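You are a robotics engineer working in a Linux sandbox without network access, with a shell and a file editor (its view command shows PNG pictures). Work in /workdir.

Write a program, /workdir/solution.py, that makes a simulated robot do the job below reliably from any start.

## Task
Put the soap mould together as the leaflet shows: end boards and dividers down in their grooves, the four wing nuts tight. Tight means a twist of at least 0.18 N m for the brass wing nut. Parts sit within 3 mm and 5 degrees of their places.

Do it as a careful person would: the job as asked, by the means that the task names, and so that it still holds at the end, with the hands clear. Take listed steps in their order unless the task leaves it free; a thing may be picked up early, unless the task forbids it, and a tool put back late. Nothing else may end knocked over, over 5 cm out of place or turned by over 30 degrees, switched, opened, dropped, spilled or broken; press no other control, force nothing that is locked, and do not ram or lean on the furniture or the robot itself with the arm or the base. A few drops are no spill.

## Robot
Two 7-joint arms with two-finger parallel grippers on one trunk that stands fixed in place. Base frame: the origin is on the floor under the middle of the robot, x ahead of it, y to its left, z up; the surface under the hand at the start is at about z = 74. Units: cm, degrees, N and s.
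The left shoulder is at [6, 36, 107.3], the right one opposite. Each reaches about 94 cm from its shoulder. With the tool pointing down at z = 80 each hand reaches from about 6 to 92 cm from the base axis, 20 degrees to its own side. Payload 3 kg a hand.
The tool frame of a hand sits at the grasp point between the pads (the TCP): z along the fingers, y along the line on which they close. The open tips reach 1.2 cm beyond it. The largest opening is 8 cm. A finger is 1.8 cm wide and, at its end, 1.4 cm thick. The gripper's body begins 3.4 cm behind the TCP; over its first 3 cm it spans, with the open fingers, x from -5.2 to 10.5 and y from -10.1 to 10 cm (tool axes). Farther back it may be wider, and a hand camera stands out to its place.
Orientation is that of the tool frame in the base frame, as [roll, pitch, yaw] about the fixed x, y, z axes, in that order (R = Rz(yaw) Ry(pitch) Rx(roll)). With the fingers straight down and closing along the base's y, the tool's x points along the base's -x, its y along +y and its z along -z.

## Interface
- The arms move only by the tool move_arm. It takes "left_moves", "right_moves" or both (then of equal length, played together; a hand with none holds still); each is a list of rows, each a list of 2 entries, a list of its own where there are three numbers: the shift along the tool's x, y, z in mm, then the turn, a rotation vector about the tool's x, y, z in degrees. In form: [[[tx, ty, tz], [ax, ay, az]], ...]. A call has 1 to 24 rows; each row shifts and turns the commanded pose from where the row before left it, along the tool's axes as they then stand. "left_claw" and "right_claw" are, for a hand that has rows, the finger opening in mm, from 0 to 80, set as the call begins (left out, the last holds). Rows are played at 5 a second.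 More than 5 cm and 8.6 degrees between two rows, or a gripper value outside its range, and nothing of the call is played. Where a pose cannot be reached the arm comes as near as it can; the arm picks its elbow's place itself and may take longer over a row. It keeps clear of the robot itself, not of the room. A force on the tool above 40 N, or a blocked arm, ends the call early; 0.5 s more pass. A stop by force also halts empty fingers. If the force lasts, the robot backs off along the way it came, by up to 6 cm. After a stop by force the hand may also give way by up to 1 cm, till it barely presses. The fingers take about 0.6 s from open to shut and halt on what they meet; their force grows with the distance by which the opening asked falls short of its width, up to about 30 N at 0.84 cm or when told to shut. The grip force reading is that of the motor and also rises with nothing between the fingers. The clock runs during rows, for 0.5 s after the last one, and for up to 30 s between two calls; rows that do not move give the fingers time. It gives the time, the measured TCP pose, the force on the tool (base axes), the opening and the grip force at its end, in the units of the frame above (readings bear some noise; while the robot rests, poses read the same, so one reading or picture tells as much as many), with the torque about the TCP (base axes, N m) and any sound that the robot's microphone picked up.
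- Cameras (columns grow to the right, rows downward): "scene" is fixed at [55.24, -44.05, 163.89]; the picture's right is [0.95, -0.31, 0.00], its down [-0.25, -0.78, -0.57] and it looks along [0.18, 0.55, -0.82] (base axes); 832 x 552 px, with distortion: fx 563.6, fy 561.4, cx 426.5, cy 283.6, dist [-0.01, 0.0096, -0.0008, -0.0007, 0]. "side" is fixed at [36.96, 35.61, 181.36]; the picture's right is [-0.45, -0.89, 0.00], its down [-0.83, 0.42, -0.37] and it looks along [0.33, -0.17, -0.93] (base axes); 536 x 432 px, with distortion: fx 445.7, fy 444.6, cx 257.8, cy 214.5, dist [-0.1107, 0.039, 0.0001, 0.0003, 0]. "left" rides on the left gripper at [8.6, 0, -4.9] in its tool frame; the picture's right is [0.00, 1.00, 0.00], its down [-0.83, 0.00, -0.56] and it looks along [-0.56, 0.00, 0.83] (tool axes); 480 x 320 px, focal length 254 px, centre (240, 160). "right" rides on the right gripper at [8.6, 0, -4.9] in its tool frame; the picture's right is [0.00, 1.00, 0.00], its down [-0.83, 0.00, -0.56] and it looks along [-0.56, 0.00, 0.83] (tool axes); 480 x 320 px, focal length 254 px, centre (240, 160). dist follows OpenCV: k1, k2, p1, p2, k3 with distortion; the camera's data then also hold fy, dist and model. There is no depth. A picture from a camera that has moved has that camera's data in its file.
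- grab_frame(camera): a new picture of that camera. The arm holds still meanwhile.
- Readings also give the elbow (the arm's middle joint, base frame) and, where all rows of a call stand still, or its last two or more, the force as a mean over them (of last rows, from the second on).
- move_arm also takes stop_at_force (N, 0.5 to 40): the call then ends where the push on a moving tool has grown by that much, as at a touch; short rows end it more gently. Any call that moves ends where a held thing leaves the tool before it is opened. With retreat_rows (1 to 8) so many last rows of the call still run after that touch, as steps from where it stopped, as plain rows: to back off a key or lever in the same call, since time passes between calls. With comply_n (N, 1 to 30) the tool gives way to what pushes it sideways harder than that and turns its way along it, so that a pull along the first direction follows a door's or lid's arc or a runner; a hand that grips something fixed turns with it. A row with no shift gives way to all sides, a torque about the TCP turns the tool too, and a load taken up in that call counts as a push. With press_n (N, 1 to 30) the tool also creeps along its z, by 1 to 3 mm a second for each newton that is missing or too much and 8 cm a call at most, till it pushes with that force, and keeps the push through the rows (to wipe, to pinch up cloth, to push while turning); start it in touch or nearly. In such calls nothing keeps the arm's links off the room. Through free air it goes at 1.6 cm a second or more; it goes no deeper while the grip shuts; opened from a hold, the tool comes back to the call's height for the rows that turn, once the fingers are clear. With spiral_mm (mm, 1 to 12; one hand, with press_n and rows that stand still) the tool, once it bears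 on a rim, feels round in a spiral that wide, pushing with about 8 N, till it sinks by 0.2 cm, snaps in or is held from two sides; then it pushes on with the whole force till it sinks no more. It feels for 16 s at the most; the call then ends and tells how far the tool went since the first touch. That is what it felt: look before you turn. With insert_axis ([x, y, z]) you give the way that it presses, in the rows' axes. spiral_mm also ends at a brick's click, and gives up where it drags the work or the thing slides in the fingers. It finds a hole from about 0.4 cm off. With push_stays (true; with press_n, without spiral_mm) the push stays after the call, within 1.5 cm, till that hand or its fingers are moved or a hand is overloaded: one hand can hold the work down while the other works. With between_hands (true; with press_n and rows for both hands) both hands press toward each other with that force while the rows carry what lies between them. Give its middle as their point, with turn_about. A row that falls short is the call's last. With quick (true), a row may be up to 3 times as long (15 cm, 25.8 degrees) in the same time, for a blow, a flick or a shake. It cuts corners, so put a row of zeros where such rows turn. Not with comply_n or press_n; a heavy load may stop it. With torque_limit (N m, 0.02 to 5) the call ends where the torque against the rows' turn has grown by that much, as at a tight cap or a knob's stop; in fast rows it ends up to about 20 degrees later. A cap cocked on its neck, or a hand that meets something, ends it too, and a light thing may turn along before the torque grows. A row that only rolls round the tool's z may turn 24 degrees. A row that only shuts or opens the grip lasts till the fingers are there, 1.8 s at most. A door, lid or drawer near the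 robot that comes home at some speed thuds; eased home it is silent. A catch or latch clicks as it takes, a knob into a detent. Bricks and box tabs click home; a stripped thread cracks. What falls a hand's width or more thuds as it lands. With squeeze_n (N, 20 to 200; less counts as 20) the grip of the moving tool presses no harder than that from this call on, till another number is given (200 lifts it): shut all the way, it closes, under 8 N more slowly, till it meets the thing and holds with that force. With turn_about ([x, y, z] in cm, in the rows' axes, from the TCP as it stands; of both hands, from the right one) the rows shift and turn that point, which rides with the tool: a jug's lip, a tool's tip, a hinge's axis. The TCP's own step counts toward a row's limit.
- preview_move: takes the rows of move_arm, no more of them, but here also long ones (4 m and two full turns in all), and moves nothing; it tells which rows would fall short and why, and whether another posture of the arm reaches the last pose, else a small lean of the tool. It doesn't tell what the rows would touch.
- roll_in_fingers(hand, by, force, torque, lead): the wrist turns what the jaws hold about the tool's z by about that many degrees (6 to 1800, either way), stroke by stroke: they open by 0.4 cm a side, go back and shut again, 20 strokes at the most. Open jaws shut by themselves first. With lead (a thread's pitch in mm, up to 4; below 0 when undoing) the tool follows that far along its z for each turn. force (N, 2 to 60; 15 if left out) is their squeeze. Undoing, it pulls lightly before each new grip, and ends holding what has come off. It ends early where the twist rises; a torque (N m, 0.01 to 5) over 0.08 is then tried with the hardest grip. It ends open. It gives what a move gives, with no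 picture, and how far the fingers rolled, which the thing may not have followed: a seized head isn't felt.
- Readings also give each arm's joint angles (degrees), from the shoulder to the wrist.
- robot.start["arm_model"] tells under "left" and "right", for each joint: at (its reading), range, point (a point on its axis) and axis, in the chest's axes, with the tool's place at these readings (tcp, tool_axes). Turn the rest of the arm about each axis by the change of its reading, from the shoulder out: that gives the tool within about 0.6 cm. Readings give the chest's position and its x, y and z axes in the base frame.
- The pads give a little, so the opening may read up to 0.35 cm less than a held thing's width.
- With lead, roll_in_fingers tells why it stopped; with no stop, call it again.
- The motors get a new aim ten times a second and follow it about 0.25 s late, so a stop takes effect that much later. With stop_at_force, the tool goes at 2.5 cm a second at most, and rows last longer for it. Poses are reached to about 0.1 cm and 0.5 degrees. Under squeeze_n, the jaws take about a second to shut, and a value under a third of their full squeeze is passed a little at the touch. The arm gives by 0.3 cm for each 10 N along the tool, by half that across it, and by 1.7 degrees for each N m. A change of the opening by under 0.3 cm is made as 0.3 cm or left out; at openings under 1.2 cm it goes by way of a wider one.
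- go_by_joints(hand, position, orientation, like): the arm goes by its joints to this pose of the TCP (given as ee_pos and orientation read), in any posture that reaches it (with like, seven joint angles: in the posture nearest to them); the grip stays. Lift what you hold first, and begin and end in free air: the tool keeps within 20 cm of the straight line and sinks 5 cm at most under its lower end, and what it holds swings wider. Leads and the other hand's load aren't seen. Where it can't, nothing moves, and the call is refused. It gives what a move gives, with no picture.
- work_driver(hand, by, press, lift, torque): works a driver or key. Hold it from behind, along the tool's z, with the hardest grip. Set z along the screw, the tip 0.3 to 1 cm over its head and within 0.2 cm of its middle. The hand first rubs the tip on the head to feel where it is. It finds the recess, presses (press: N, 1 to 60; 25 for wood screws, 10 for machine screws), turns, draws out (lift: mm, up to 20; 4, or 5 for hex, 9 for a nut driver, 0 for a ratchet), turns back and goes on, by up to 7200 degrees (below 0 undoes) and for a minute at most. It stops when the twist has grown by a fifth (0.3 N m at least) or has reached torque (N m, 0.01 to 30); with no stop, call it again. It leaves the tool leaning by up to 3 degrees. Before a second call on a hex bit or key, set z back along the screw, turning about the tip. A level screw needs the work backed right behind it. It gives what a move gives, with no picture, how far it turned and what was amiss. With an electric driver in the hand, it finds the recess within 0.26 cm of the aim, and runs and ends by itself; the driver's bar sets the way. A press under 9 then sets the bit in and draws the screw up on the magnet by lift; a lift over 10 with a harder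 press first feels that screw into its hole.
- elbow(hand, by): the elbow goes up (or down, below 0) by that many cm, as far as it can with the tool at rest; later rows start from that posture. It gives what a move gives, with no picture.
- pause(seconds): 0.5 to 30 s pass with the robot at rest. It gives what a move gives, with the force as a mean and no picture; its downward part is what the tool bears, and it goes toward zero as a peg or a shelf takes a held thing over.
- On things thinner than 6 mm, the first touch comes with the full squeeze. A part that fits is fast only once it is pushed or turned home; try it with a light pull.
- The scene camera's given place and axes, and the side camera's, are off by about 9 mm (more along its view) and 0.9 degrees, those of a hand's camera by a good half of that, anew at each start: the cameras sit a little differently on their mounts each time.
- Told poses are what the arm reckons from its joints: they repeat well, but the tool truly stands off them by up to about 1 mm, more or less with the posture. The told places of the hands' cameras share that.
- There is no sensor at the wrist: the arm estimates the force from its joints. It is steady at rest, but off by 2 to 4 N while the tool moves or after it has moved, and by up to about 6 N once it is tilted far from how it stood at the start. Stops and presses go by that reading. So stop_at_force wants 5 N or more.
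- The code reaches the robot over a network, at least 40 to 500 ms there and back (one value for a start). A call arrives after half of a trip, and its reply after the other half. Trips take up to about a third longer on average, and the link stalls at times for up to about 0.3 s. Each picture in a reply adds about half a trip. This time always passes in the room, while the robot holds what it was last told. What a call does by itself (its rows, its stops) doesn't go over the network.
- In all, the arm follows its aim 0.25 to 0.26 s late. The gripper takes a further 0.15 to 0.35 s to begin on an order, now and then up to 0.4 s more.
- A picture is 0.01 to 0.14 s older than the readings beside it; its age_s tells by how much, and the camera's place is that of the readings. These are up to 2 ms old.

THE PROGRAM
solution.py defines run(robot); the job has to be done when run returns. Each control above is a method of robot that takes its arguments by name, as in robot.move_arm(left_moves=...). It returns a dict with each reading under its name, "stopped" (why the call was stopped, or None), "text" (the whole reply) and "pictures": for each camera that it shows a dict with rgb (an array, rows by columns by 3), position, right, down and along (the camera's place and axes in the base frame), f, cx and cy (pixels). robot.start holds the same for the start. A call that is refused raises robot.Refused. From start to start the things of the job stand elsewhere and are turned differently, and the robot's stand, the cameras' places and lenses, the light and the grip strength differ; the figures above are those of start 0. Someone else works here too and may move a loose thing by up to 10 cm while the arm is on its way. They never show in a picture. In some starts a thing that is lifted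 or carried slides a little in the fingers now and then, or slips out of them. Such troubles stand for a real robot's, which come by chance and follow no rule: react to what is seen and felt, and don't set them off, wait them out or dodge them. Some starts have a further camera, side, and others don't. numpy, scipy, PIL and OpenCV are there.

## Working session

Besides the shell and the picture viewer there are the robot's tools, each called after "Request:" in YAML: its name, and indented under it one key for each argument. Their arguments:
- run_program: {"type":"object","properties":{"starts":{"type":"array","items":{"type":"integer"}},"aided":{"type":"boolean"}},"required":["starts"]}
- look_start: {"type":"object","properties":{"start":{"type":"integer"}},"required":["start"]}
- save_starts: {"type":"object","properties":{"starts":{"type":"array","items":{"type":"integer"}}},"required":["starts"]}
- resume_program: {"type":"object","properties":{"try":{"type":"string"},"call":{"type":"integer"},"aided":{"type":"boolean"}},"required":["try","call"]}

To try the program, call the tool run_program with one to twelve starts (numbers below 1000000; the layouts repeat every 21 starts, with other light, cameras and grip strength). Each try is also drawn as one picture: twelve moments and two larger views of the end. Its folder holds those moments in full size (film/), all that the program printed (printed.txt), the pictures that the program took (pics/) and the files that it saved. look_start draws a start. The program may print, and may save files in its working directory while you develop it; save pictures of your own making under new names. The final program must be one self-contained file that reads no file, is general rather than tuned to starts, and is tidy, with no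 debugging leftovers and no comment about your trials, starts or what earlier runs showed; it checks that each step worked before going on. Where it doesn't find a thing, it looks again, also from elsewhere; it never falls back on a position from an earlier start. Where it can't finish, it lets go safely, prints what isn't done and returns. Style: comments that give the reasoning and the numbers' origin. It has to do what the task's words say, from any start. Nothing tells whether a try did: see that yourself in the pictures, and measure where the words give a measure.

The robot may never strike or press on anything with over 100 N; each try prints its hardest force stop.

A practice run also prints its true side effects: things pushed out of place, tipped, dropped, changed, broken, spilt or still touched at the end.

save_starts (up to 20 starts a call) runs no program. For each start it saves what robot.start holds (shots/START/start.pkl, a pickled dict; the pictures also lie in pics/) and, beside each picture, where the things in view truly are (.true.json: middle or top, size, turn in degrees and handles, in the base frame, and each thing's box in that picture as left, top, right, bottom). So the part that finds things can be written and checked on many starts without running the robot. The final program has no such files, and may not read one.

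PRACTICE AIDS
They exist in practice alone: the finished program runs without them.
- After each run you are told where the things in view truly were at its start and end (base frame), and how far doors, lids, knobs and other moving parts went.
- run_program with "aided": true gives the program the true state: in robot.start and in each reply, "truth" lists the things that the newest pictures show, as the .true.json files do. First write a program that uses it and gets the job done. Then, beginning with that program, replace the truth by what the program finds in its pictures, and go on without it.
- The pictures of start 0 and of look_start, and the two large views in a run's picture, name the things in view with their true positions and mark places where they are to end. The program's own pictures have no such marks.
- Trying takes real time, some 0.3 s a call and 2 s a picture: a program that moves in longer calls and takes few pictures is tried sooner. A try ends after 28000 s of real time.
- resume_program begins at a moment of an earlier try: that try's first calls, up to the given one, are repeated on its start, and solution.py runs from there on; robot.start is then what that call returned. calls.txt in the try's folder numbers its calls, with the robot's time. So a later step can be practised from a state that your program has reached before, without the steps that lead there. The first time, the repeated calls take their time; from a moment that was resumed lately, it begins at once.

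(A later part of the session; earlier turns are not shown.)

```bash
cd /workdir; cat src/a_core.py src/b_arm.py
```

```text
"""Puts the soap mould together in the leaflet's order: sides, end boards, dividers, wing nuts.

The hand cameras survey the table, and models of the parts are fitted to the pictures' edges.
The loose base is slid to where the hands reach their work on it. The wing nuts lie on their
sides, so each is stood up first. After any mishap the hands let go and the table is surveyed anew.

Lengths are in cm and angles in degrees, in the robot's base frame.
"""
import contextlib
import itertools
from functools import cached_property, reduce

import cv2
import numpy as np
from scipy import ndimage, sparse
from scipy.optimize import least_squares
from scipy.sparse.csgraph import dijkstra
from scipy.spatial import ConvexHull
from scipy.spatial.distance import cdist
from scipy.spatial.transform import Rotation

# ---------------------------------------------------------------- the parts
# Sizes as measured in rectified close-ups. The mould's own x runs along it.
TABLE = 74.0
BASE_SIZE = (30.0, 13.2, 1.8)
STUD_X, STUD_Y, STUD_RADIUS, STUD_HEIGHT = 12.8, 4.7, 0.4, 7.7
SIDE_SIZE = (28.8, 2.4, 5.2)
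HOLE_RADIUS = 0.45
GROOVE_X = (-10.3, -6.0, -2.0, 2.0, 6.0, 10.3)
GROOVE_WIDTH = (1.12, 0.52, 0.52, 0.52, 0.52, 1.12)
GROOVE_DEPTH = 0.5
BLOCK_SIZE = (24.0, 9.0, 2.4)
SLOT_X = (-10.0, -6.0, -2.0, 2.0, 6.0, 10.0)
SLOT_FLOOR = 0.8
END_SIZE = (1.0, 7.8, 5.2)
DIVIDER_SIZE = (0.4, 7.8, 5.2)
TAB_WIDTH, TAB_HEIGHT = 3.6, 1.8
FLOOR = TABLE + BASE_SIZE[2]
RIM = FLOOR + SIDE_SIZE[2]
STUD_TOP = TABLE + STUD_HEIGHT
# The nut's frame: origin in its bearing face, x along the wings, z up the thread.
WING_TIP = np.array([0.0, 0.0, 1.45])
NUT_SPAN = 3.8
# How it lies, on both wings, on its body and one wing, or upside down: its axis' lean, its roll, its middle's height.
NUT_RESTS = ((114.0, 0.0, 0.6), (95.0, 12.0, 0.68), (95.0, -12.0, 0.68), (180.0, 0.0, 1.0))
PITCH = 0.125

UP = np.array([0.0, 0.0, 1.0])


class Failed(Exception):
    """A step did not work; the message says which."""


# ---------------------------------------------------------------- geometry
def unit(v):
    return v / np.maximum(np.linalg.norm(v, axis=-1, keepdims=True), 1e-12)


def wrap(angle, period=360.0):
    return (angle + period / 2) % period - period / 2


def turn(vector):
    return Rotation.from_rotvec(vector, degrees=True).as_matrix()


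def turn_vector(R):
    return Rotation.from_matrix(R).as_rotvec(degrees=True)


def heading(v):
    return np.degrees(np.arctan2(v[..., 1], v[..., 0]))


def down(yaw, tilt=0.0):
    """Fingers down. At yaw 0 the camera is on the robot's side and looks ahead;
    a tilt above 0 swings the fingers toward the camera and so raises it."""
    return turn([0, 0, yaw]) @ np.diag([-1.0, 1.0, -1.0]) @ turn([0, tilt, 0])


class Pose:
    def __init__(self, p=(0.0, 0.0, 0.0), R=np.eye(3)):
        self.p, self.R = np.array(p, float), np.array(R, float)

    @staticmethod
    def flat(x, y, z, yaw):
        return Pose([x, y, z], turn([0, 0, yaw]))

    def __matmul__(self, other):
        return Pose(self.p + self.R @ other.p, self.R @ other.R)

    def __call__(self, points):
        return np.asarray(points, float) @ self.R.T + self.p

    def inverse(self):
        return Pose(-self.R.T @ self.p, self.R.T)

    def shifted(self, by):
        return Pose(self.p + by, self.R)

    def raised(self, by):
        return self.shifted(by * UP)

    def at_height(self, z):
        return self.raised(z - self.p[2])

    @property
    def yaw(self):
        return heading(self.R[:, 0])

    @property
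    def lean(self):
        return np.degrees(np.arccos(np.clip(self.R[2, 2], -1, 1)))

    @property
    def tool_lean(self):
        """The rotation vector that swings fingers pointing straight down to where these point."""
        axis = np.cross(-UP, self.R[:, 2])
        return unit(axis) * np.degrees(np.arctan2(np.linalg.norm(axis), -self.R[2, 2]))

    @property
    def tool_yaw(self):
        """The yaw of `down` that is left once the lean is taken out."""
        x, y = self.R[:, 0], self.R[:, 1]
        return np.degrees(np.arctan2(-x[1] - y[0], y[1] - x[0]))

    def distance(self, other):
        return np.linalg.norm(self.p - other.p)

    def near(self, other, distance, angle):
        return self.distance(other) < distance and np.linalg.norm(turn_vector(self.R.T @ other.R)) < angle


# The hand camera's nominal place in the tool frame; its columns are right, down, along.
MOUNT = Pose([8.6, 0.0, -4.9], [[0, -0.82688, -0.56238], [1, 0, 0], [0, -0.56238, 0.82688]])


# ---------------------------------------------------------------- kinematics
class Kinematics:
    """The arm as robot.start describes it, to judge poses before going there."""

    # Upper arm and forearm add up to 71.9 cm; near that the arm steers poorly.
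    EASY_REACH, UTMOST_REACH = 70.6, 71.6
    # So far from the shoulder the fingers still point straight down, with 1 cm in hand.
    UPRIGHT_REACH = 78.3

    def __init__(self, model, chest):
        self.at = np.array(model['at'])
        self.low, self.high = np.array(model['range']).T + [[6], [-6]]
        # The wrist stays unflipped.
        self.low[4], self.high[4] = -100, 100
        self.points = chest(model['point'])
        self.axes = unit(np.array(model['axis']) @ chest.R.T)
        self.tool = chest @ Pose(model['tcp'], np.array(model['tool_axes']).T)
        self.shoulder = self.points[0]
        # Which way the first and last joints turn the hand about the vertical; the arms are mirror images.
        self.swing, self.spin = np.sign(self.axes[[0, 6], 2])

    def wrist_angle(self, p, yaw):
        """The last joint's angle for fingers that point down with this yaw."""
        middle = (self.low[6] + self.high[6]) / 2
        return middle + wrap(self.spin * (yaw - heading(p[..., :2] - self.shoulder[:2])) - middle)

    def radius(self, p):
        return np.linalg.norm(p[..., :2] - self.shoulder[:2], axis=-1)

    def reaches_upright(self, p, yaw):
        angle = self.wrist_angle(p, yaw)
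        return (self.radius(p) < self.UPRIGHT_REACH) & (angle > self.low[6]) & (angle < self.high[6])

    def forward(self, q):
        R, t = np.tile(np.eye(3), (len(q), 1, 1)), np.zeros((len(q), 3))
        points, axes = [], []
        for point, axis, angle in zip(self.points, self.axes, (q - self.at).T):
            points.append(R @ point + t)
            axes.append(R @ axis)
            R = R @ turn(angle[:, None] * axis)
            t = points[-1] - R @ point
        return R @ self.tool.p + t, R @ self.tool.R, np.stack(points, 1), np.stack(axes, 1)

    def solve(self, poses):
        """Elbow-up joint angles for each pose and the wrist's distance from the shoulder, infinite out of range."""
        p, R = np.array([x.p for x in poses]), np.array([x.R for x in poses])
        q = np.tile([0.0, 40.0, 0.0, 95.0, 0.0, 45.0, 0.0], (len(p), 1))
        q[:, 0] = self.swing * heading(p - self.shoulder)
        q[:, 6] = upright = self.wrist_angle(p, np.array([x.tool_yaw for x in poses]))
        for _ in range(20):
            tcp, axes_now, points, axes = self.forward(q)
            error = np.c_[p - tcp, 30 * np.radians(turn_vector(R @ axes_now.transpose(0, 2, 1)))]
            size = np.linalg.norm(error, axis=1)
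            J = np.concatenate([np.cross(axes, tcp[:, None] - points), 30 * axes], 2)
            J[:, 2] = 0
            step = error * np.minimum(1, 15 / np.maximum(size, 1e-9))[:, None]
            dq = J @ np.linalg.solve(J.transpose(0, 2, 1) @ J + 2 * np.eye(6), step[..., None])
            q = q + np.degrees(dq[..., 0])
        stretch = np.linalg.norm(points[:, 4] - self.shoulder, axis=1)
        inside = ((q > self.low) & (q < self.high)).all(1) & (upright > self.low[6]) & (upright < self.high[6])
        return q, np.where((size < 0.1) & inside, stretch, np.inf)

    def within(self, q, stretch, strained=False):
        """Unless strained, the elbow and the wrist both keep a bend."""
        return stretch < self.UTMOST_REACH if strained else (stretch < self.EASY_REACH) & (q[:, 5] > 12)

    def reaches(self, pose):
        return self.within(*self.solve([pose]))[0]

    def forearm(self, q):
        """Points on the forearm's end, which lies beside the wrist toward the other arm and is 11 cm thick.

        It swings down with the elbow's drift, so it counts the thicker the farther out.
        """
        _, _, points, axes = self.forward(q)
        back, inward = -self.swing * axes[:, 4], self.swing * axes[:, 5]
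        local = np.array([[x, s, z] for s in (-6, -2, 2, 6, 10, 13) for along in (0, 5)
                          for x, z in circle(along, 0, 5.5 + 0.2 * max(s, 0))])
        return points[:, 4:5] + local @ np.stack([back, inward, np.cross(back, inward)], 1)


# ---------------------------------------------------------------- one arm
# The tallest thing in the work area is a divider in the mould.
SKYLINE = FLOOR + DIVIDER_SIZE[2] + TAB_HEIGHT


def line(start, goal, step=4.5, swing=8.0, twist=None, level=True):
    """Poses along a straight line; `twist` is the whole turn about the vertical.

    With `level` the hand's lean turns with it, so that what it holds stays upright.
    Without, the lean keeps its bearing, which is what keeps far poses within reach.
    """
    twist = wrap(goal.tool_yaw - start.tool_yaw) if twist is None else twist
    carry = twist if level else 0.0
    lean, last_lean = start.tool_lean, turn([0, 0, -carry]) @ goal.tool_lean
    angle = np.hypot(twist, np.linalg.norm(last_lean - lean)) + 0.3 * min(abs(twist), np.linalg.norm(last_lean - lean))
    count = max(1, int(np.ceil(max(np.linalg.norm(goal.p - start.p) / step, angle / swing))))
    return [Pose(start.p + t * (goal.p - start.p),
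                 turn(turn([0, 0, t * carry]) @ (lean + t * (last_lean - lean))) @ down(start.tool_yaw + t * twist))
            for t in np.arange(1, count + 1) / count]


class Arm:
    """Moves one hand. Rows are relative, so the commanded pose is kept here as `aim`."""

    def __init__(self, robot, name):
        self.robot, self.name = robot, name
        start = robot.start
        chest = Pose(start['chest position'], np.array(start['chest axes']).T)
        self.kinematics = Kinematics(start['arm_model'][name], chest)
        self.camera = Camera()
        self.load = self.hold = None  # the thing in the fingers, and the grip on it
        self.origin = None  # where the load was taken from
        self.gripped = self.sighted = None  # its pose in the tool frame as reckoned, and as a picture gave it then
        self.bias, self.skyline = np.zeros(3), SKYLINE
        self.read(start)
        self.look()
        self.aim = self.pose

    def read(self, reply):
        name = self.name
        R = Rotation.from_euler('xyz', reply[name + '_orientation'], degrees=True).as_matrix()
        self.told = np.array(reply[name + '_ee_pos'])
        self.pose = Pose(self.told + self.bias, R)
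        self.joints = np.array(reply[name + '_joint angles'])
        self.opening = reply[name + '_opening']
        self.force = np.array(reply[name + '_contact_force'])  # DEV
        self.torque = np.array(reply[name + '_wrist_torque'])
        self.stopped = reply['stopped']

    def look(self):
        """A picture. Its camera data give the tool's pose more finely than the readings do."""
        picture = self.robot.grab_frame(camera=self.name)['pictures'][self.name]
        view = View(picture, self.camera, self.opening)
        self.pose = view.tool
        self.bias += 0.3 * (view.tool.p - self.told - self.bias)
        return view

    def play(self, poses, claw=None, **options):
        """One row for each pose. Returns False if the robot ended the rows early."""
        if claw is not None:
            options[self.name + '_claw'] = 10.0 * claw
        for first in range(0, len(poses), 24):
            rows = []
            for pose in poses[first:first + 24]:
                step = self.aim.inverse() @ pose
                # The robot takes shifts in tenths of a mm; what is rounded off goes into the next row.
                shift, angles = np.round(10 * step.p, 1), np.round(turn_vector(step.R), 2)
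                rows.append([shift.tolist(), angles.tolist()])
                self.aim = self.aim @ Pose(shift / 10, turn(angles))
            self.read(self.robot.move_arm(**{self.name + '_moves': rows}, **options))
            if self.stopped:
                self.aim = self.pose
                return False
        return True

    def move(self, goal, step=4.5, swing=8.0, settle=0, **options):
        return self.play(line(self.aim, goal, step, swing) + [goal] * settle, **options)

    def roll(self, angle):
        """About the fingers' own axis, for which a row may be 24 degrees long."""
        count = int(abs(angle) / 23) + 1
        return self.play([self.aim @ Pose(R=turn([0, 0, angle * min(k + 1, count) / count])) for k in range(count + 1)])

    def first_yaw(self, p):
        """The yaw, over p, from which the wrist has its whole range left for tightening."""
        arm = self.kinematics
        return heading(p - arm.shoulder) + max(arm.spin * arm.low[6], arm.spin * arm.high[6]) - 4

    def turn_left(self):
        """How much farther the wrist can turn the tightening way."""
        arm = self.kinematics
        return arm.spin * self.joints[6] - min(arm.spin * arm.low[6], arm.spin * arm.high[6])

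    def screw(self, axis, angle, sink=0.0, **options):
        """Clockwise about the vertical through a point."""
        count = int(np.ceil(angle / 8))
        return self.play([Pose(axis - sink * t * UP, turn([0, 0, -angle * t])) @ self.aim.shifted(-axis)
                          for t in np.arange(1, count + 1) / count], **options)

    def twist_to(self, goal):
        """The turn about the vertical that gets there without passing the wrist's end stop."""
        arm = self.kinematics
        ends = [arm.spin * arm.wrist_angle(x.p, x.tool_yaw) + heading(x.p - arm.shoulder) for x in (self.aim, goal)]
        return ends[1] - ends[0]

    def clear_height(self, poses):
        """The TCP's height at which the hand and its load pass 1.3 cm over everything, turned as in these poses."""
        points = np.concatenate([hand_points(self.opening)] + (self.load.solids() if self.load else []))
        return self.skyline + 1.3 - min((points @ pose.R[2]).min() for pose in poses)

    def travel(self, goal, claw=None):
        """Up to a clear height, across, and straight down."""
        # A board or side stays as it hangs, unless it is to be tipped.
        level = self.load and self.load.shape is not NUT and abs(self.aim.R[2, 2] - goal.R[2, 2]) < 0.03
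        way = dict(twist=self.twist_to(goal), level=level)
        height = self.clear_height([self.aim] + line(self.aim, goal, **way))
        start, end = (x.at_height(max(x.p[2], height)) for x in (self.aim, goal))
        poses = line(self.aim, start, 2.5) if start.p[2] > self.aim.p[2] + 0.01 else []
        poses += line(start, end, **way)
        descent = line(end, goal, 2.5) if end.p[2] > goal.p[2] + 0.01 else []
        if np.linalg.norm(goal.tool_lean) < 18:
            self.play(poses + [end] + descent + descent[-1:], claw)
        elif self.play(poses + [end], claw):
            # Behind a leaning hand the forearm comes low, and lower still with a drooping elbow.
            if abs(self.joints[2]) > 8:
                self.read(self.robot.elbow(hand=self.name, by=10))
            self.play(descent + [goal])
        if not self.pose.near(goal, 1.5, 3.0):
            self.aim = self.pose
            raise Failed(f'the {self.name} arm did not get to {np.round(goal.p, 1)}: {self.stopped}')
        # After a stop `aim` is only as good as a reading, and a slight twist in it adds up over a long
        # way. In free air the tool stands within 1.2 mm of its true aim, which tells that error.
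        shift, angles = self.pose.p - self.aim.p, turn_vector(self.pose.R @ self.aim.R.T)
        if np.linalg.norm(shift) > 0.12:
            self.aim = Pose(self.pose.p, turn(0.5 * angles) @ self.aim.R)

    def grip(self, opening, rows=4):
        self.play([self.aim] * rows, claw=opening)
        return self.opening

    @property
    def astray(self):
        """Whether the elbow has drifted so far that a shoulder joint may come to its end."""
        return self.joints[1] < 0 or abs(self.joints[2]) > 40

    def park(self):
        """Out of the other arm's way, with the elbow up and the upper arm leaning forward."""
        place = Pose([62.0, 56.0 * np.sign(self.kinematics.shoulder[1]), 100.0], down(0))
        if self.aim.distance(place) > 0.5:
            top = self.aim.at_height(max(self.aim.p[2], self.skyline + 9))
            self.play(line(self.aim, top, 2.5) + line(top, place, twist=self.twist_to(place), level=False))
        if self.astray or self.pose.distance(place) > 1.0:
            like = self.kinematics.solve([place])[0][0]
            # If that is refused, the arm has to do with the posture that it has.
            with contextlib.suppress(self.robot.Refused):
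                self.read(self.robot.go_by_joints(hand=self.name, position=place.p.tolist(),
                                                  orientation=[180.0, 0.0, 180.0], like=like.tolist()))
                self.aim = place
```

```bash
cd /workdir; cat src/g_plan.py src/h_job.py
```

```text
# ---------------------------------------------------------------- room for the hand
def body_points():
    """The hand behind its fingers, in the tool frame, 3 mm larger than it measures in pictures."""
    angle = np.arange(0, 2 * np.pi, 0.3)
    wrist = [np.c_[5.5 * np.cos(angle), 5.5 * np.sin(angle), 0 * angle - back] for back in (11, 15, 20, 25)]
    outline = [(-2.0, -3.1, 10.6), (2.0, -3.1, 10.6), (3.4, -4.8, 10.6), (9.9, -4.8, 4.6), (11.2, -6.7, 4.6),
               (-2.0, -3.1, 10.6), (-3.4, -4.8, 10.6), (-2.8, -4.4, 2.1), (-5.4, -4.4, 2.1), (-5.5, -8.0, 2.1)]
    faces = [patch([x0, -min(y0, y1), z0], [x1 - x0, 0, z1 - z0], [0, 2 * min(y0, y1), 0], 0.9)
             for k, ((x0, z0, y0), (x1, z1, y1)) in enumerate(zip(outline, outline[1:])) if k != 4]
    return np.concatenate(wrist + faces)


BODY = body_points()


def hand_points(opening):
    outline = [(0.0, 1.25), (1.4, 1.25), (1.55, -0.6), (3.4, -3.4)]
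    faces = [patch([-0.9, side * (opening / 2 + y0), z0], [0, side * (y1 - y0), z1 - z0], [1.8, 0, 0], 0.5)
             for side in (1, -1) for (y0, z0), (y1, z1) in zip(outline, outline[1:])]
    return np.concatenate(faces + [BODY])


class Relief:
    """How high things stand over each cell of the table; they count 3 mm wider than they are."""

    def __init__(self, bench, without=()):
        self.grid = bench.fine
        heights = np.float32(bench.backdrop)
        solids = [solid for thing in bench.scene() if thing not in without for solid in thing.solids()]
        for solid in sorted(solids, key=lambda solid: solid[:, 2].max()):
            cv2.fillConvexPoly(heights, cv2.convexHull(self.grid.cells(solid)[:, ::-1].copy()), solid[:, 2].max())
        self.heights = cv2.dilate(heights, cv2.getStructuringElement(cv2.MORPH_ELLIPSE, (3, 3)))
        # The points on the forearm lie up to 4 cm apart.
        self.wide = cv2.dilate(heights, cv2.getStructuringElement(cv2.MORPH_ELLIPSE, (19, 19)))
        self.room = ndimage.distance_transform_edt(self.heights < TABLE + 0.1) * self.grid.cell

    def at(self, values, points):
        return values[tuple(np.moveaxis(self.grid.cells(points), -1, 0))]

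    def admits(self, poses, opening):
        """Whether the hand can come straight down to each pose."""
        points = hand_points(opening)
        placed = np.array([pose(points) for pose in poses])
        return (placed[..., 2] > self.at(self.heights, placed) - 0.02).all(1)

    def admits_arm(self, points):
        return (points[..., 2] > self.at(self.wide, points)).all(1)


# ---------------------------------------------------------------- a route for the base
def on_base(states, local):
    """Where a point of the base lies when the base has this x, y and yaw."""
    x, y, yaw = np.moveaxis(np.asarray(states), -1, 0)
    c, s = np.cos(np.radians(yaw)), np.sin(np.radians(yaw))
    return np.stack([x + c * local[0] - s * local[1], y + s * local[0] + c * local[1]], -1)


def base_distance(states, xy):
    """How far a place lies from the base in each of these states."""
    local = on_base(states * [0, 0, -1], np.moveaxis(xy[..., :2] - states[..., :2], -1, 0))
    return np.linalg.norm(np.maximum(np.abs(local) - np.array(BASE_SIZE[:2]) / 2, 0), axis=-1)


def spare_reach(states, task):
    """By how much the hands, with their fingers straight down, reach all their points."""
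    return Kinematics.UPRIGHT_REACH - np.maximum.reduce([arm.kinematics.radius(on_base(states, p)) for arm, p in task])


class BaseRoute:
    """Slides the base, in thought, to where the hands reach their work on it.

    A state is the base's x, y and yaw. A task lists pairs of an arm and a point of the base for it to reach.
    """

    TURN = 4.0

    def __init__(self, bench, arms):
        self.bench, self.arms = bench, arms
        self.here = bench.state
        self.nuts = [nut.middle for nut in bench.loose(NUT)]
        self.relief = Relief(bench, bench.mould() + bench.loose(NUT))

    @staticmethod
    def nearest(states, distance):
        """The least that a function of places gives along the base's rim."""
        half = np.array(BASE_SIZE[:2]) / 2
        rim = [half * [t, s] for s in (-1, 1) for t in np.linspace(-1, 1, 25)]
        rim += [half * [s, t] for s in (-1, 1) for t in np.linspace(-1, 1, 11)]
        return reduce(np.minimum, (distance(on_base(states, point)) for point in rim))

    def gaps(self, states):
        """From the base's rim to the nearest big thing, to the table's edge and to the nearest nut."""
        nuts = [base_distance(states, nut) - NUT_SPAN / 2 for nut in self.nuts]
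        return (self.nearest(states, lambda xy: self.relief.at(self.relief.room, xy)),
                self.nearest(states, self.bench.inside), reduce(np.minimum, nuts, np.full(states.shape[:-1], 20.0)))

    def spare_room(self, states, points):
        """How far the base stays from these points of a hand and its arm, with 2 cm in hand."""
        free = np.ones(self.bench.fine.shape, bool)
        free[tuple(self.bench.fine.cells(points[points[:, 2] < SKYLINE + 0.5]).T)] = False
        room = ndimage.distance_transform_edt(free) * self.bench.fine.cell
        return self.nearest(states, lambda xy: self.relief.at(room, xy)) - 2.0

    @staticmethod
    def price(room, edge, nuts):
        """What a cm of the way costs: more through a narrow gap, or where a nut has to be put aside first."""
        return 1 + 8 * ramp(room, 2.5, 0.5) + 2 * ramp(nuts, 1.5, 0.3) + 100 * ramp(np.minimum(room, edge), 0.5, -0.5)

    def steered(self, wishes):
        """The cheapest route with a side as a firm handle, as (arm, grip, states).

        A wish is a weight and a function that gives, for states, the cm to spare.
        """
        grips = [Grip(side_seat(k) @ grip.pose, grip.width, 0.4)
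                 for k in self.bench.seated(SIDE) for grip in top_grips(SIDE)[:2]]
        steps = np.arange(-34, 13), np.arange(-38, 39), np.arange(-120, 121, self.TURN)
        offsets = np.stack(np.meshgrid(*steps, indexing='ij'), -1)
        states, away = self.here + offsets, np.abs(offsets / [1, 1, self.TURN]).max(-1)
        room, edge, nuts = self.gaps(states)
        price = self.price(room, edge, nuts)
        # Reach to spare and room around the mould are worth a longer way.
        lack = sum(weight * np.maximum(1.0 - spare, 0) + 6 * np.maximum(3.0 - spare, 0)
                   for weight, spare in ((weight, wish(states)) for weight, wish in wishes))
        lack += 6 * np.maximum(4 - room, 0) + 8 * np.maximum(3 - edge, 0) + np.maximum(6 - nuts, 0) + 5 * price
        # From a tight spot the first steps may have to be tight too.
        free = (np.minimum(room, edge) > 0.5) | (away <= 4)
        routes = []
        for arm, grip in itertools.product(self.arms, grips):
            hand = on_base(states, grip.pose.p)
            usable = free & arm.kinematics.reaches_upright(hand, states[..., 2] + grip.pose.tool_yaw)
            if usable[away == 0]:
                cost, before = self.costs(usable, price, (away == 0)[usable].argmax())
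                total = cost + lack[usable]
                nodes = [total.argmin()]
                while before[nodes[-1]] >= 0:
                    nodes.append(before[nodes[-1]])
                # The steps of the grid are smoothed out.
                path = np.pad(states[usable][nodes[::-1]], [(1, 1), (0, 0)], 'edge')
                routes.append((total.min(), arm, grip, ndimage.uniform_filter1d(path, 3, axis=0)))
        return min(routes, key=lambda route: route[0])[1:] if routes else None

    def costs(self, usable, price, start):
        """The cost of getting to each usable state, and the state before it."""
        number = np.where(usable, usable.cumsum().reshape(usable.shape) - 1, -1)
        links = []
        for step in itertools.product((-1, 0, 1), repeat=3):
            others = ndimage.shift(number, step, order=0, cval=-1)
            both = usable & (others >= 0)
            # A turn counts as the way of a point 10 cm from the middle.
            length = np.linalg.norm(np.multiply(step, [1, 1, 10 * np.radians(self.TURN)]))
            links.append((number[both], others[both], length * price[both]))
        rows, columns, lengths = map(np.concatenate, zip(*links))
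        return dijkstra(sparse.csr_matrix((lengths, (rows, columns))), indices=start, return_predecessors=True)

    def trailing(self, handle, shift):
        """The states that the base goes through when one point of it is dragged along a line.

        It turns like a trailer; its feet rub at about 13.5 cm from its middle.
        """
        path, step = [self.here], shift / 8
        for _ in range(8):
            lever = on_base(path[-1], handle) - path[-1][:2]
            angle = (lever[0] * step[1] - lever[1] * step[0]) / (13.5 ** 2 + lever @ lever)
            path.append(path[-1] + [*(step + angle * lever[::-1] * [1, -1]), np.degrees(angle)])

    def dragged(self, task):
        """Pulls of 6 cm by a stud, as (stud, states), those first that bring the task nearest."""
        pulls = [(stud, self.trailing(stud, shift)) for stud in STUDS for shift in circle(0, 0, 6.0)]
        paths = np.array([path for _, path in pulls])
        gain = spare_reach(paths[:, -1], task) - spare_reach(self.here, task)
        # A far stud wants a leaning hand.
        lean = [max(0, -max(spare_reach(self.here, [(arm, stud)]) for arm in self.arms)) for stud, _ in pulls]
        merit = gain - 0.3 * self.price(*self.gaps(paths[:, 1:])).mean(1) - 0.2 * np.array(lean)
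        return [pulls[k] for k in np.argsort(-merit) if gain[k] > 0.5 and merit[k] > -6]


# ---------------------------------------------------------------- handling
def between_pads(shape, pose):
    """The pose in the tool frame once the pads have centred a thing and turned it square to them."""
    axis = pose.R[:, np.abs(pose.R[1]).argmax()]
    pose = Pose(R=turn(np.degrees(np.cross(axis * np.sign(axis[1]), [0, 1, 0])))) @ pose
    return pose.shifted([0, -pose(shape.middle)[1], 0])


def resting(shape, xy, R, level=TABLE):
    """The pose, turned by R, at which a shape's middle is over xy and its lowest point at that level."""
    lowest = (np.concatenate(shape.corners) @ R[2]).min()
    return Pose(np.append(xy - (R @ shape.middle)[:2], level - lowest), R)


def skimming(point, R, level=TABLE):
    """The tool's pose that has a low point between the pads, their lowest corner 0.8 mm over that level."""
    height = level + 0.08 - 1.25 * R[2, 2] + 0.9 * abs(R[2, 0])
    # The more the hand leans, the nearer the point has to be to that corner.
    x = -np.clip(1.2 * R[2, 0], -0.6, 0.6)
    return Pose(point - R @ [x, 0, (point[2] - height - x * R[2, 0]) / R[2, 2]], R)


class Grip:
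    """The tool's pose in a thing's frame, and the thing's width between the pads."""

    def __init__(self, pose, width, play=0.6, spread=0.0):
        self.pose, self.width, self.spread = pose, width, spread
        # How far the fingers lean when the thing is upright.
        self.lean = np.linalg.norm(pose.tool_lean)
        # Under 1.2 cm the fingers go by way of a wider opening.
        self.opening = min(max(width + 2 * play, 1.4), 8.0)

    def holds(self, opening):
        """The pads give, so the opening reads up to 0.35 cm less than the width."""
        return max(self.width - 0.37 - self.spread, 0.1) < opening < self.width + 0.15 + self.spread


class Hands:
    """Takes, carries and sets down things."""

    def __init__(self, robot):
        self.arms = self.left, self.right = Arm(robot, 'left'), Arm(robot, 'right')
        self.bench = Bench()
        self.unfinished = []  # the grips, as (arm, pose), that did not end with the thing set down

    def use(self, arm):
        """The arms work one at a time; the other waits beside the robot."""
        tops = [solid[:, 2].max() for thing in self.bench.scene() for solid in thing.solids()]
        for other in self.arms:
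            other.skyline = max([SKYLINE] + tops)
            if other is not arm or arm.astray:
                other.park()
        return arm

    @staticmethod
    def can_come_down(arm, relief, poses, opening, strained=False):
        """For each pose, whether the arm reaches it and the hand has room on its way down to it."""
        able = relief.admits(poses, opening) if poses else np.zeros(0, bool)
        for rise in (0.0, 9.0):
            if able.any():
                q, stretch = arm.kinematics.solve([pose.raised(rise) for pose in itertools.compress(poses, able)])
                able[able] = arm.kinematics.within(q, stretch, strained) & relief.admits_arm(arm.kinematics.forearm(q))
        return able

    def choose(self, thing, grips, goals, arms, strained=False):
        """The first grip, with an arm and a goal, that serves both to take the thing and to put it there.

        One that has gone wrong in that very place comes last, and is given up after the second time.
        """
        def failures(grip, arm):
            return sum(other is arm and pose.near(thing.pose @ grip.pose, 1.0, 12.0) for other, pose in self.unfinished)
        relief = Relief(self.bench, [thing])
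        for grip, arm in sorted(itertools.product(grips, arms), key=lambda pair: failures(*pair)):
            tool = thing.pose @ grip.pose
            if failures(grip, arm) < 2 and self.can_come_down(arm, relief, [tool], grip.opening, strained)[0]:
                for first in range(0, len(goals), 200):
                    some = goals[first:first + 200]
                    able = self.can_come_down(arm, relief, [goal @ grip.pose for goal in some], grip.opening)
                    if able.any():
                        return arm, grip, some[able.argmax()]
        return None

    def sees(self, arm, things, freedom=STANDING, view=None):
        """Fits things to a new picture; someone may have moved them since they were last seen."""
        poses = [thing.pose for thing in things]
        share = fit(things, [view or arm.look()], self.bench.scene(arm.name), freedom, SEARCHING[1:])
        if share > (STILL_THERE if things[0].pose.near(poses[0], 0.4, 3.0) else FOUND):
            return True
        for thing, pose in zip(things, poses):
            thing.pose = pose
        return False

    def relook(self, arm, things, freedom=STANDING, view=None):
        if not self.sees(arm, things, freedom, view):
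            raise Failed(f'the {things[0].shape.name} is not where it was')

    def lower(self, arm, goal, within=0.3):
        """Straight to a pose that should be free, feeling for what may be in the way."""
        arm.move(goal, step=0.5, settle=1, stop_at_force=10)
        if arm.pose.distance(goal) > within:
            raise Failed(f'the {arm.name} hand met something at {np.round(arm.pose.p, 1)}')

    def close_on(self, arm, things, grip):
        """Grips the first of some things that stand together."""
        thing = things[0]
        # From 6 cm up the camera sees the thing ahead of the fingers.
        self.use(arm).travel((thing.pose @ grip.pose).raised(6), claw=grip.opening)
        view = arm.look()
        if thing.racked:
            self.relook(arm, self.bench.rack(), view=view)
        self.relook(arm, things, view=view)
        goal = thing.pose @ grip.pose
        self.unfinished.append((arm, goal))
        # The last stretch runs along the pads, for a board that leans.
        closing = goal.R[:, 1]
        arm.move(goal.shifted(4 * unit(UP - closing[2] * closing)))
        self.lower(arm, goal)
        arm.hold = grip
        # A finger that passes between a nut's wings is pushed up; in small steps the arm has time to give.
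        for opening in (2.2, 1.8, 1.4) if grip.spread else ():
            arm.grip(opening, rows=2)
        if not grip.holds(arm.grip(0, rows=6)) or arm.stopped:
            raise Failed(f'the fingers missed the {thing.shape.name}')

    def take(self, arm, thing, grip):
        self.close_on(arm, [thing], grip)
        view = arm.look()
        held = view.tool.inverse() @ thing.pose
        arm.load, arm.origin = thing, thing.pose
        thing.pose = arm.gripped = held if grip.spread else between_pads(thing.shape, held)
        thing.holder, thing.racked = arm.name, False
        arm.sighted = self.sight(arm, view, arm.gripped)
        # A board that has fallen into the mould may be jammed in a groove; a stiff pull would lift the side too.
        if arm.origin.lean > 6 and arm.origin(thing.shape.middle)[2] > FLOOR:
            if not arm.move(arm.aim.raised(4.8), step=0.2, comply_n=2):
                raise Failed(f'the {thing.shape.name} did not come free')
            arm.aim = arm.look().tool

    def sight(self, arm, view, guess):
        """The load's pose in the tool frame as one picture gives it; it is free to slide and pivot on the pads."""
        thing = Thing(arm.load.shape, guess)
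        thing.holder = arm.name
        scene = [other for other in self.bench.scene(arm.name) if other is not arm.load]
        fit([thing], [view], scene, (0.4, 0.03, 0.4, 0.3, 3.0, 0.3), (0.6, 0.3, 0.15, 0.15))
        return thing.pose

    def release(self, arm):
        """Lets go and rises till the camera sees the thing."""
        thing = arm.load
        thing.pose = arm.look().tool @ thing.pose
        thing.holder = arm.load = None
        self.unfinished.pop()
        arm.grip(arm.hold.opening)
        arm.hold = None
        arm.move(arm.aim.raised(7), step=2.0)

    def check_load(self, arm, view):
        """Makes sure that the load is still there, and measures how it lies in the fingers."""
        thing = arm.load
        if not arm.hold.holds(arm.opening):
            raise Failed(f'the {thing.shape.name} slipped out of the fingers')
        sighted = self.sight(arm, view, arm.sighted)
        change = sighted @ arm.sighted.inverse()
        corners = arm.gripped(np.concatenate(thing.shape.corners))
        print('    slid', thing.shape.name, np.abs(change(corners) - corners).max(0), change.p, turn_vector(change.R))  # DEV
        # A picture tells this well only for a wide part; a board held by its faces shows just an edge.
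        wide = thing.shape is not NUT and abs(arm.gripped.R[1, 1]) > 0.9
        if wide and np.abs(change(corners) - corners).max() > 0.15:
            arm.gripped, arm.sighted = change @ arm.gripped, sighted
        thing.pose = arm.gripped
        fit([thing], [view], self.bench.scene(arm.name), (0.01, 0.03, 0.01, 0.3, 0.05, 0.3))

    def put_down(self, arm, goal):
        """Sets the load on the table."""
        tool = goal @ arm.hold.pose
        arm.travel(tool.raised(2))
        self.check_load(arm, arm.look())
        # It may hang a little lower in the fingers than it was taken.
        self.lower(arm, tool, within=1.0)
        self.release(arm)

    def carry(self, thing, grips, goals, strained=False):
        """Moves a thing to the first of these places on the table that it can get to; returns the arm, if any."""
        plan = self.choose(thing, grips, goals, self.arms if thing.shape is NUT else self.arms[::-1], strained)
        if plan:
            self.take(plan[0], thing, plan[1])
            self.put_down(plan[0], plan[2])
        return plan and plan[0]

    def slide(self, arm, things, grip, poses):
        """Leads the first of some things along the table through these poses; True if they are then seen."""
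        self.close_on(arm, things, grip)
        # The route holds only if no one has moved them meanwhile.
        if things[0].pose.near(poses[0], 1.0, 4.0):
            for first in range(1, len(poses), 8):
                arrived = arm.play([pose @ grip.pose for pose in poses[first:first + 8]])
                led = arm.pose @ grip.pose.inverse()
                place_together(things, standing(*led.p[:2], led.yaw))
                if not (arrived and self.sees(arm, things) and things[0].pose.near(led, 1.5, 6.0)):
                    break
        arm.grip(grip.opening)
        arm.hold = None
        arm.move(arm.aim.raised(8), step=2.5)
        return self.sees(arm, things)

    def let_go(self):
        """After a mishap: what is still held goes back where it came from, and the hands rise clear."""
        for arm in self.arms:
            arm.aim = arm.look().tool
            if arm.load and arm.hold.holds(arm.opening):
                goal = arm.origin @ arm.load.pose.inverse()
                try:
                    arm.travel(goal.raised(2.5))
                    arm.move(goal, step=0.3, settle=1, stop_at_force=8)
                except Failed as reason:
                    print(f'Letting go here: {reason}.')
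            if arm.load:
                arm.load.holder, arm.load.pose, arm.load = None, arm.origin, None
            if arm.hold:
                arm.grip(arm.hold.opening)
                arm.hold = None
            if arm.aim.p[2] < arm.skyline + 8:
                arm.move(arm.aim.at_height(arm.skyline + 9), step=1.5)

    def line_up(self, arm, place):
        """Brings the load to the pose that `place` gives for each new picture."""
        for _ in range(4):
            view = arm.look()
            self.check_load(arm, view)
            want = place(view) @ arm.load.pose.inverse()
            corners = np.concatenate(arm.load.solids())
            error = np.abs(want(corners) - view.tool(corners)).max(0)
            print('    line_up', error)  # DEV
            # The arm's own friction leaves about 0.5 mm.
            if (error < [0.07, 0.07, 0.12]).all():
                break
            arm.move(want @ view.tool.inverse() @ arm.aim, settle=1)
```

```bash
cd /workdir; sed -n 1,290p src/i_job.py
```

```text
# ---------------------------------------------------------------- the job
# x, y, z, yaw and tilt of the views. They differ in place, height and yaw, as the calibration needs.
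SURVEY = {
    'left': [(60, 14, 108, 0, 8), (64, 36, 110, 0, 8), (60, 58, 108, 0, 8), (70, 50, 104, -90, 15),
             (68, 34, 102, -160, 20), (66, 26, 92, -160, 10), (66, 26, 92, -45, 0), (68, 24, 92, 70, 0),
             (68, 24, 103, 70, 10)],
    'right': [(62, -38, 108, 0, 8), (62, -14, 108, 0, 8), (68, -30, 104, 90, 15), (68, -14, 102, 170, 20),
              (66, -10, 92, 170, 10), (66, -10, 92, 60, 0), (68, -14, 92, -55, 0), (68, -16, 103, -55, 10)],
}
TILTS = (0, 5, -5, 10, -10, 15, 20, 25, 30, 35, 40)


def top_grips(shape):
    """Grips on the top of a standing part, the least leaning first."""
    # An end board is held high so that the fingers' links pass the divider next to it.
    depth, yaw, width, play = {SIDE: (0.7, 0, SIDE_SIZE[1], 0.6), END: (0.2, 90, END_SIZE[0], 0.35),
                               DIVIDER: (0.6, 90, DIVIDER_SIZE[0], 0.6), NUT: (0.25, 90, NUT_SPAN, 0.5)}[shape]
    return [Grip(Pose([0, 0, shape.high[2] - depth], down(yaw + flip, tilt)), width, play)
            for tilt in TILTS for flip in (0, 180)]


# A lying nut is stood up by turning it about its wing tips. So near the table the hand can lean from
# 34 degrees toward its camera to 56 away from it. That leaves 24 of the nut's 114 degrees, and
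# from up to 35 it tips onto its face by itself.
NUT_PICK_TILT, NUT_PLACE_TILT = -34.0, 56.0


def lying_grip(nut, yaw, tilt):
    """A grip on a nut that lies like this: across its wing tips at yaw 90 or 270, else on its middle."""
    if yaw % 180 == 90:
        return Grip(nut.inverse() @ skimming(nut(WING_TIP), down(nut.yaw + yaw, tilt)), NUT_SPAN, 0.5)
    # The pads may land on the wings or pass between them, so the width is not known.
    tool = skimming(nut([0, 0, 1.0]), down(nut.yaw + yaw, tilt))
    return Grip(nut.inverse() @ tool, 2.0, 1.3 if yaw % 180 else 0.85, spread=1.9)


def fallen_grips(board):
    """Grips on a board that lies or leans anyhow: on its faces, or on two of its edges."""
    shape, pose = board.shape, board.pose
    thickness, _, height = shape.high - shape.low
    # Its whole width would leave the fingers no play, so across it only a divider's tab is held.
    # Between the pads that tab reads 3 mm narrower than other things of its width.
    spans = [(0, thickness)] + [(1, TAB_WIDTH - 0.3)] * (shape is DIVIDER) + [(2, height)]
    grips = []
    for tilt, (axis, width), side in itertools.product((0, -20, 20, -30, 30, 40, 50), spans, (1, -1)):
        closing = side * pose.R[:, axis]
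        if abs(closing[2]) > 0.7:
            continue
        ahead = unit(closing[2] * closing - UP)
        R = np.c_[np.cross(closing, ahead), closing, ahead] @ turn([0, tilt, 0])
        if axis == 0:
            # The TCP goes 6 mm past the first edge that it meets, on a line through the middle or beside it.
            starts = [board.middle + R @ [beside, 0, -9] for beside in (0, 1.2, -1.2, 2.4, -2.4)]
            tools = [Pose(start + (cast(start, R.T[2:], [(shape, pose)])[0][0] + 0.6) * R[:, 2], R) for start in starts]
        elif axis == 2 or R[:, 2] @ pose.R[:, 2] < 0.1:
            point = board.middle if axis == 2 else pose([0, 0, height - TAB_HEIGHT / 2])
            # The fingers go down past it if there is room, else to just over what it lies on.
            levels = {max(TABLE, point[2] - thickness / 2 - below) for below in (0.7, 0.0, -0.1)}
            tools = [skimming(point, R, level) for level in sorted(levels)]
        else:
            tools = []
        grips += [Grip(pose.inverse() @ tool, width, 0.7) for tool in tools]
    return grips


class Job(Hands):
    def __init__(self, robot):
        super().__init__(robot)
        self.tight = set()

    def survey(self, aside):
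        """Finds all parts from the views of both hands, taken that much farther to the left."""
        views = []
        for arm in self.arms[::-1]:
            self.use(arm)
            own = []
            for x, y, z, yaw, tilt in SURVEY[arm.name]:
                arm.travel(Pose([x, y + aside, z], down(yaw, tilt)), claw=8.0)
                own.append(arm.look())
            if not arm.camera.seated and arm.camera.calibrate(own) < 100:
                raise Failed(f'the {arm.name} camera could not be calibrated')
            views += own
        self.bench.find_all(views)
        self.tight &= set(self.bench.seated(NUT))

    def finish(self):
        """Looks and works in turn, till a look finds nothing left to do or ten rounds bring no gain."""
        idle, best = 0, 0
        while idle < 10:
            try:
                # What was missed may show from elsewhere.
                self.survey((0, 5, -5)[idle % 3])
                if not self.left_to_do():
                    break
                self.work()
            except (Failed, self.left.robot.Refused) as reason:
                print(f'Looking again: {reason}.')
                self.let_go()
            done = sum(thing.seat is not None for thing in self.bench.things) + len(self.tight)
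            idle, best = (0, done) if done > best else (idle + 1, best)
        for arm in self.arms:
            arm.park()
        print(f'Not done: {self.left_to_do()}.' if self.left_to_do() else 'The mould is together.')

    def left_to_do(self):
        counts = {f'{shape.name}(s) not in place': PARTS[shape] - len(self.bench.seated(shape))
                  for shape in (SIDE, END, DIVIDER)}
        counts['wing nut(s) not tight'] = PARTS[NUT] - len(self.tight)
        return ', '.join(f'{count} {what}' for what, count in counts.items() if count)

    def work(self):
        """The leaflet's steps in their order."""
        self.mount_sides()
        self.insert_boards(END)
        self.insert_boards(DIVIDER)
        self.fit_nuts()

    def need(self, shape):
        loose = self.bench.loose(shape)
        if not loose:
            raise Failed(f'a {shape.name} was not found')
        return loose

    # ------------------------------------------------------------ the base
    def bring_base_near(self, shape):
        """Slides the base till the hands reach the places for these parts; True if anything was moved.

        The sides stand on the left, the boards on the right, and the nuts lie mostly on the left.
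        """
        bench = self.bench
        sides = [(self.left, side_seat(k).p) for k in (0, 1)]
        boards = [(self.right, board_seat(k).p) for k in (0, 5)]
        studs = [(self.left, stud) for stud in STUDS]
        task = {SIDE: sides + boards, NUT: studs}.get(shape, boards)
        for moves in range(9):
            route = BaseRoute(bench, self.arms)
            # The first side makes a firm handle to steer by, so its seat alone has to be reached.
            handle = bool(bench.seated(SIDE))
            if not handle:
                task = [max(sides, key=lambda pair: spare_reach(bench.state, [pair]))]
            if spare_reach(bench.state, task) > (0.0 if handle else 1.0):
                return moves > 0
            wishes = [(200, lambda states: spare_reach(states, task)), (60, lambda states: spare_reach(states, studs))]
            self.move_base(*(handle and route.steered(wishes) or self.plan_drag(route, task)))
        raise Failed('the base could not be brought within reach')

    def move_base(self, arm, grip, states):
        """Follows a route, unless a nut has to be put aside first; True if it did."""
        if self.clear_way(states):
            return False
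        if not self.slide(arm, self.bench.mould(), grip, [standing(*state) for state in states]):
            self.find_mould(arm)
        return True

    def make_room(self, thing, grips):
        """Slides the mould out of the way of a hand that is to take a thing; returns its route."""
        bench = self.bench
        relief = Relief(bench, bench.mould() + [thing])
        for strained, grip, arm in itertools.product((False, True), grips, self.arms):
            pose = thing.pose @ grip.pose
            if self.can_come_down(arm, relief, [pose], grip.opening, strained)[0]:
                joints, _ = arm.kinematics.solve([pose])
                points = np.r_[pose(hand_points(grip.opening)), arm.kinematics.forearm(joints)[0]]
                for _ in range(5):
                    route = BaseRoute(bench, self.arms)
                    plan = route.steered([(200, lambda states: route.spare_room(states, points))])
                    if not plan or route.spare_room(plan[2][-1], points) < 0:
                        break
                    if self.move_base(*plan):
                        return plan[2]
        raise Failed(f'no hand can take the {thing.shape.name}')

    def plan_drag(self, route, task):
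        relief, sides = Relief(self.bench, [self.bench.base]), self.bench.seated(SIDE)
        for stud, states in route.dragged(task):
            grips = [Grip(Pose(stud - 0.6 * UP, down(yaw, tilt)), 2 * STUD_RADIUS, 0.7)
                     for tilt in (0, 15, 30) for yaw in range(0, 360, 30) if int(stud[1] > 0) not in sides]
            for grip, arm in itertools.product(grips, self.arms):
                poses = [standing(*state) @ grip.pose for state in states[::4]]
                if self.can_come_down(arm, relief, poses, grip.opening).all():
                    return arm, grip, states
        raise Failed('no hand can move the base')

    def clear_way(self, states):
        """Puts aside a nut that the base would run into or end beside; False if no hand can take such a nut."""
        for nut in self.bench.loose(NUT):
            distances = base_distance(states, nut.middle)
            if (distances.min() < 3.0 or distances[-1] < 6.0) and self.move_nut(nut, states):
                return True
        return False

    def find_mould(self, arm):
        """Looks for the mould from higher up, with or without a load in the hand."""
        views, middle = [], self.bench.base.pose.p
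        for swing in (-40, 0, 40):
            bearing = heading(middle - arm.kinematics.shoulder)
            # With the TCP 4 cm short of it, the camera has the mould in its picture ahead of the fingers.
            place = middle + turn([0, 0, bearing + swing]) @ [-4, 0, 0]
            place = np.clip(place, [self.bench.front + 7, -40, 0], [70, 40, 0])
            arm.travel(Pose(place + 97 * UP, turn([0, 0, bearing + swing - arm.aim.tool_yaw]) @ arm.aim.R))
            views.append(arm.look())
        self.bench.follow_mould(views, arm.name)

    def over_mould(self, arm, seat):
        """Carries the load to a pose in the base's frame, following the mould if someone has moved it."""
        for _ in range(3):
            goal = self.bench.base.pose @ seat @ arm.load.pose.inverse()
            if not arm.kinematics.reaches(goal):
                raise Failed('the mould is out of reach')
            arm.travel(goal)
            if self.sees(arm, self.bench.mould()):
                return
            self.find_mould(arm)
        raise Failed('the mould keeps moving')

    # ------------------------------------------------------------ sides and boards
    def mount_sides(self):
        bench = self.bench
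        while free := sorted({0, 1} - set(bench.seated(SIDE))):
            self.bring_base_near(SIDE)
            loose = self.need(SIDE)
            plans = {(side, k): self.choose(side, top_grips(SIDE), [bench.base.pose @ side_seat(k)], self.arms)
                     for side in loose for k in free}

            def lean(pair):
                return plans[pair][1].lean if plans[pair] else 99

            def distance(pair):
                return self.left.kinematics.radius(bench.base.pose(side_seat(pair[1]).p))
            # Which side goes where decides how far the hand has to lean.
            pairs = min((list(zip(loose, seats)) for seats in itertools.permutations(free)),
                        key=lambda pairs: sum(map(lean, pairs)))
            side, k = min(pairs, key=lambda pair: (lean(pair), distance(pair)))
            if not plans[side, k]:
                self.fetch_side(side)
                continue
            arm, grip, _ = plans[side, k]
            self.take(arm, side, grip)
            self.insert(arm, k, side_seat(k), STUD_TOP - FLOOR, lambda view: bench.base.pose @ side_seat(k))

    def fetch_side(self, side):
        """Slides a side nearer by one end, where no hand can lift it by its middle."""
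        bench, arm = self.bench, self.left
        relief, rim = Relief(bench, [side]), side.pose(SIDE.points)
        shifts = np.insert(np.r_[circle(0, 0, 10.0), circle(0, 0, 5.0)], 2, 0, axis=1)
        grips = [Grip(grip.pose.shifted([x, 0, 0]), grip.width)
                 for grip in top_grips(SIDE) for x in (0, 6, -6, 11, -11)]
        for shift in sorted(shifts, key=lambda shift: arm.kinematics.radius(side.pose.p + shift))[:9]:
            way = np.linspace(0, 1, 11)[:, None] * shift
            swept = rim + way[2:, None]
            if relief.at(relief.room, swept).min() > 0.3 and bench.inside(swept[-1]).min() > 0:
                poses = [side.pose.shifted(by) for by in way]
                for grip in grips:
                    if self.can_come_down(arm, relief, [pose @ grip.pose for pose in poses[::5]], grip.opening).all():
                        if not self.slide(arm, [side], grip, poses):
                            raise Failed('the side did not follow the hand')
                        return
        raise Failed('no hand can bring the side to its place')

    def insert_boards(self, shape):
        bench = self.bench
        for _ in range(16):
            if len(bench.seated(shape)) == PARTS[shape]:
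                return
            self.bring_base_near(shape)
            # A fallen board comes first; one that lies on the mould is in the way even before its turn.
            fallen = [board for board in bench.loose(END) + bench.loose(DIVIDER)
                      if board.pose.lean > 6 and (board.shape is shape or board.middle[2] > FLOOR)]
            boards = [max(fallen, key=lambda board: board.middle[2])] if fallen else self.need(shape)
            if not (boards[0].shape is shape and self.insert_board(boards) or self.move_board(boards[0])):
                self.make_room(boards[0], fallen_grips(boards[0]))
        raise Failed(f'the {shape.name}s are not all in')

    def insert_board(self, boards):
        """Takes one of these like boards straight to its grooves; False if no hand can."""
        bench, shape = self.bench, boards[0].shape
        seats = [(k, board_seat(k) @ way) for k in range(6) if BOARDS[k] is shape and k not in bench.seated(shape)
                 for way in (Pose(), HALF_TURN)]
        grips, short = top_grips(shape), 0.0
        if boards[0].pose.lean > 6:
            # The hand then leans so far that it has to let go with the board only 2 cm in its grooves.
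            grips = sorted((grip for grip in fallen_grips(boards[0]) if grip.lean < 65), key=lambda grip: grip.lean)
            short = 3.2
        goals = [bench.base.pose @ seat.raised(short) for _, seat in seats]
        plans = [(plan, board) for board in boards if (plan := self.choose(board, grips, goals, self.arms[::-1]))]
        if plans:
            # The board that needs most lean has the first choice of grooves.
            (arm, grip, goal), board = max(plans, key=lambda pair: pair[0][1].lean)
```

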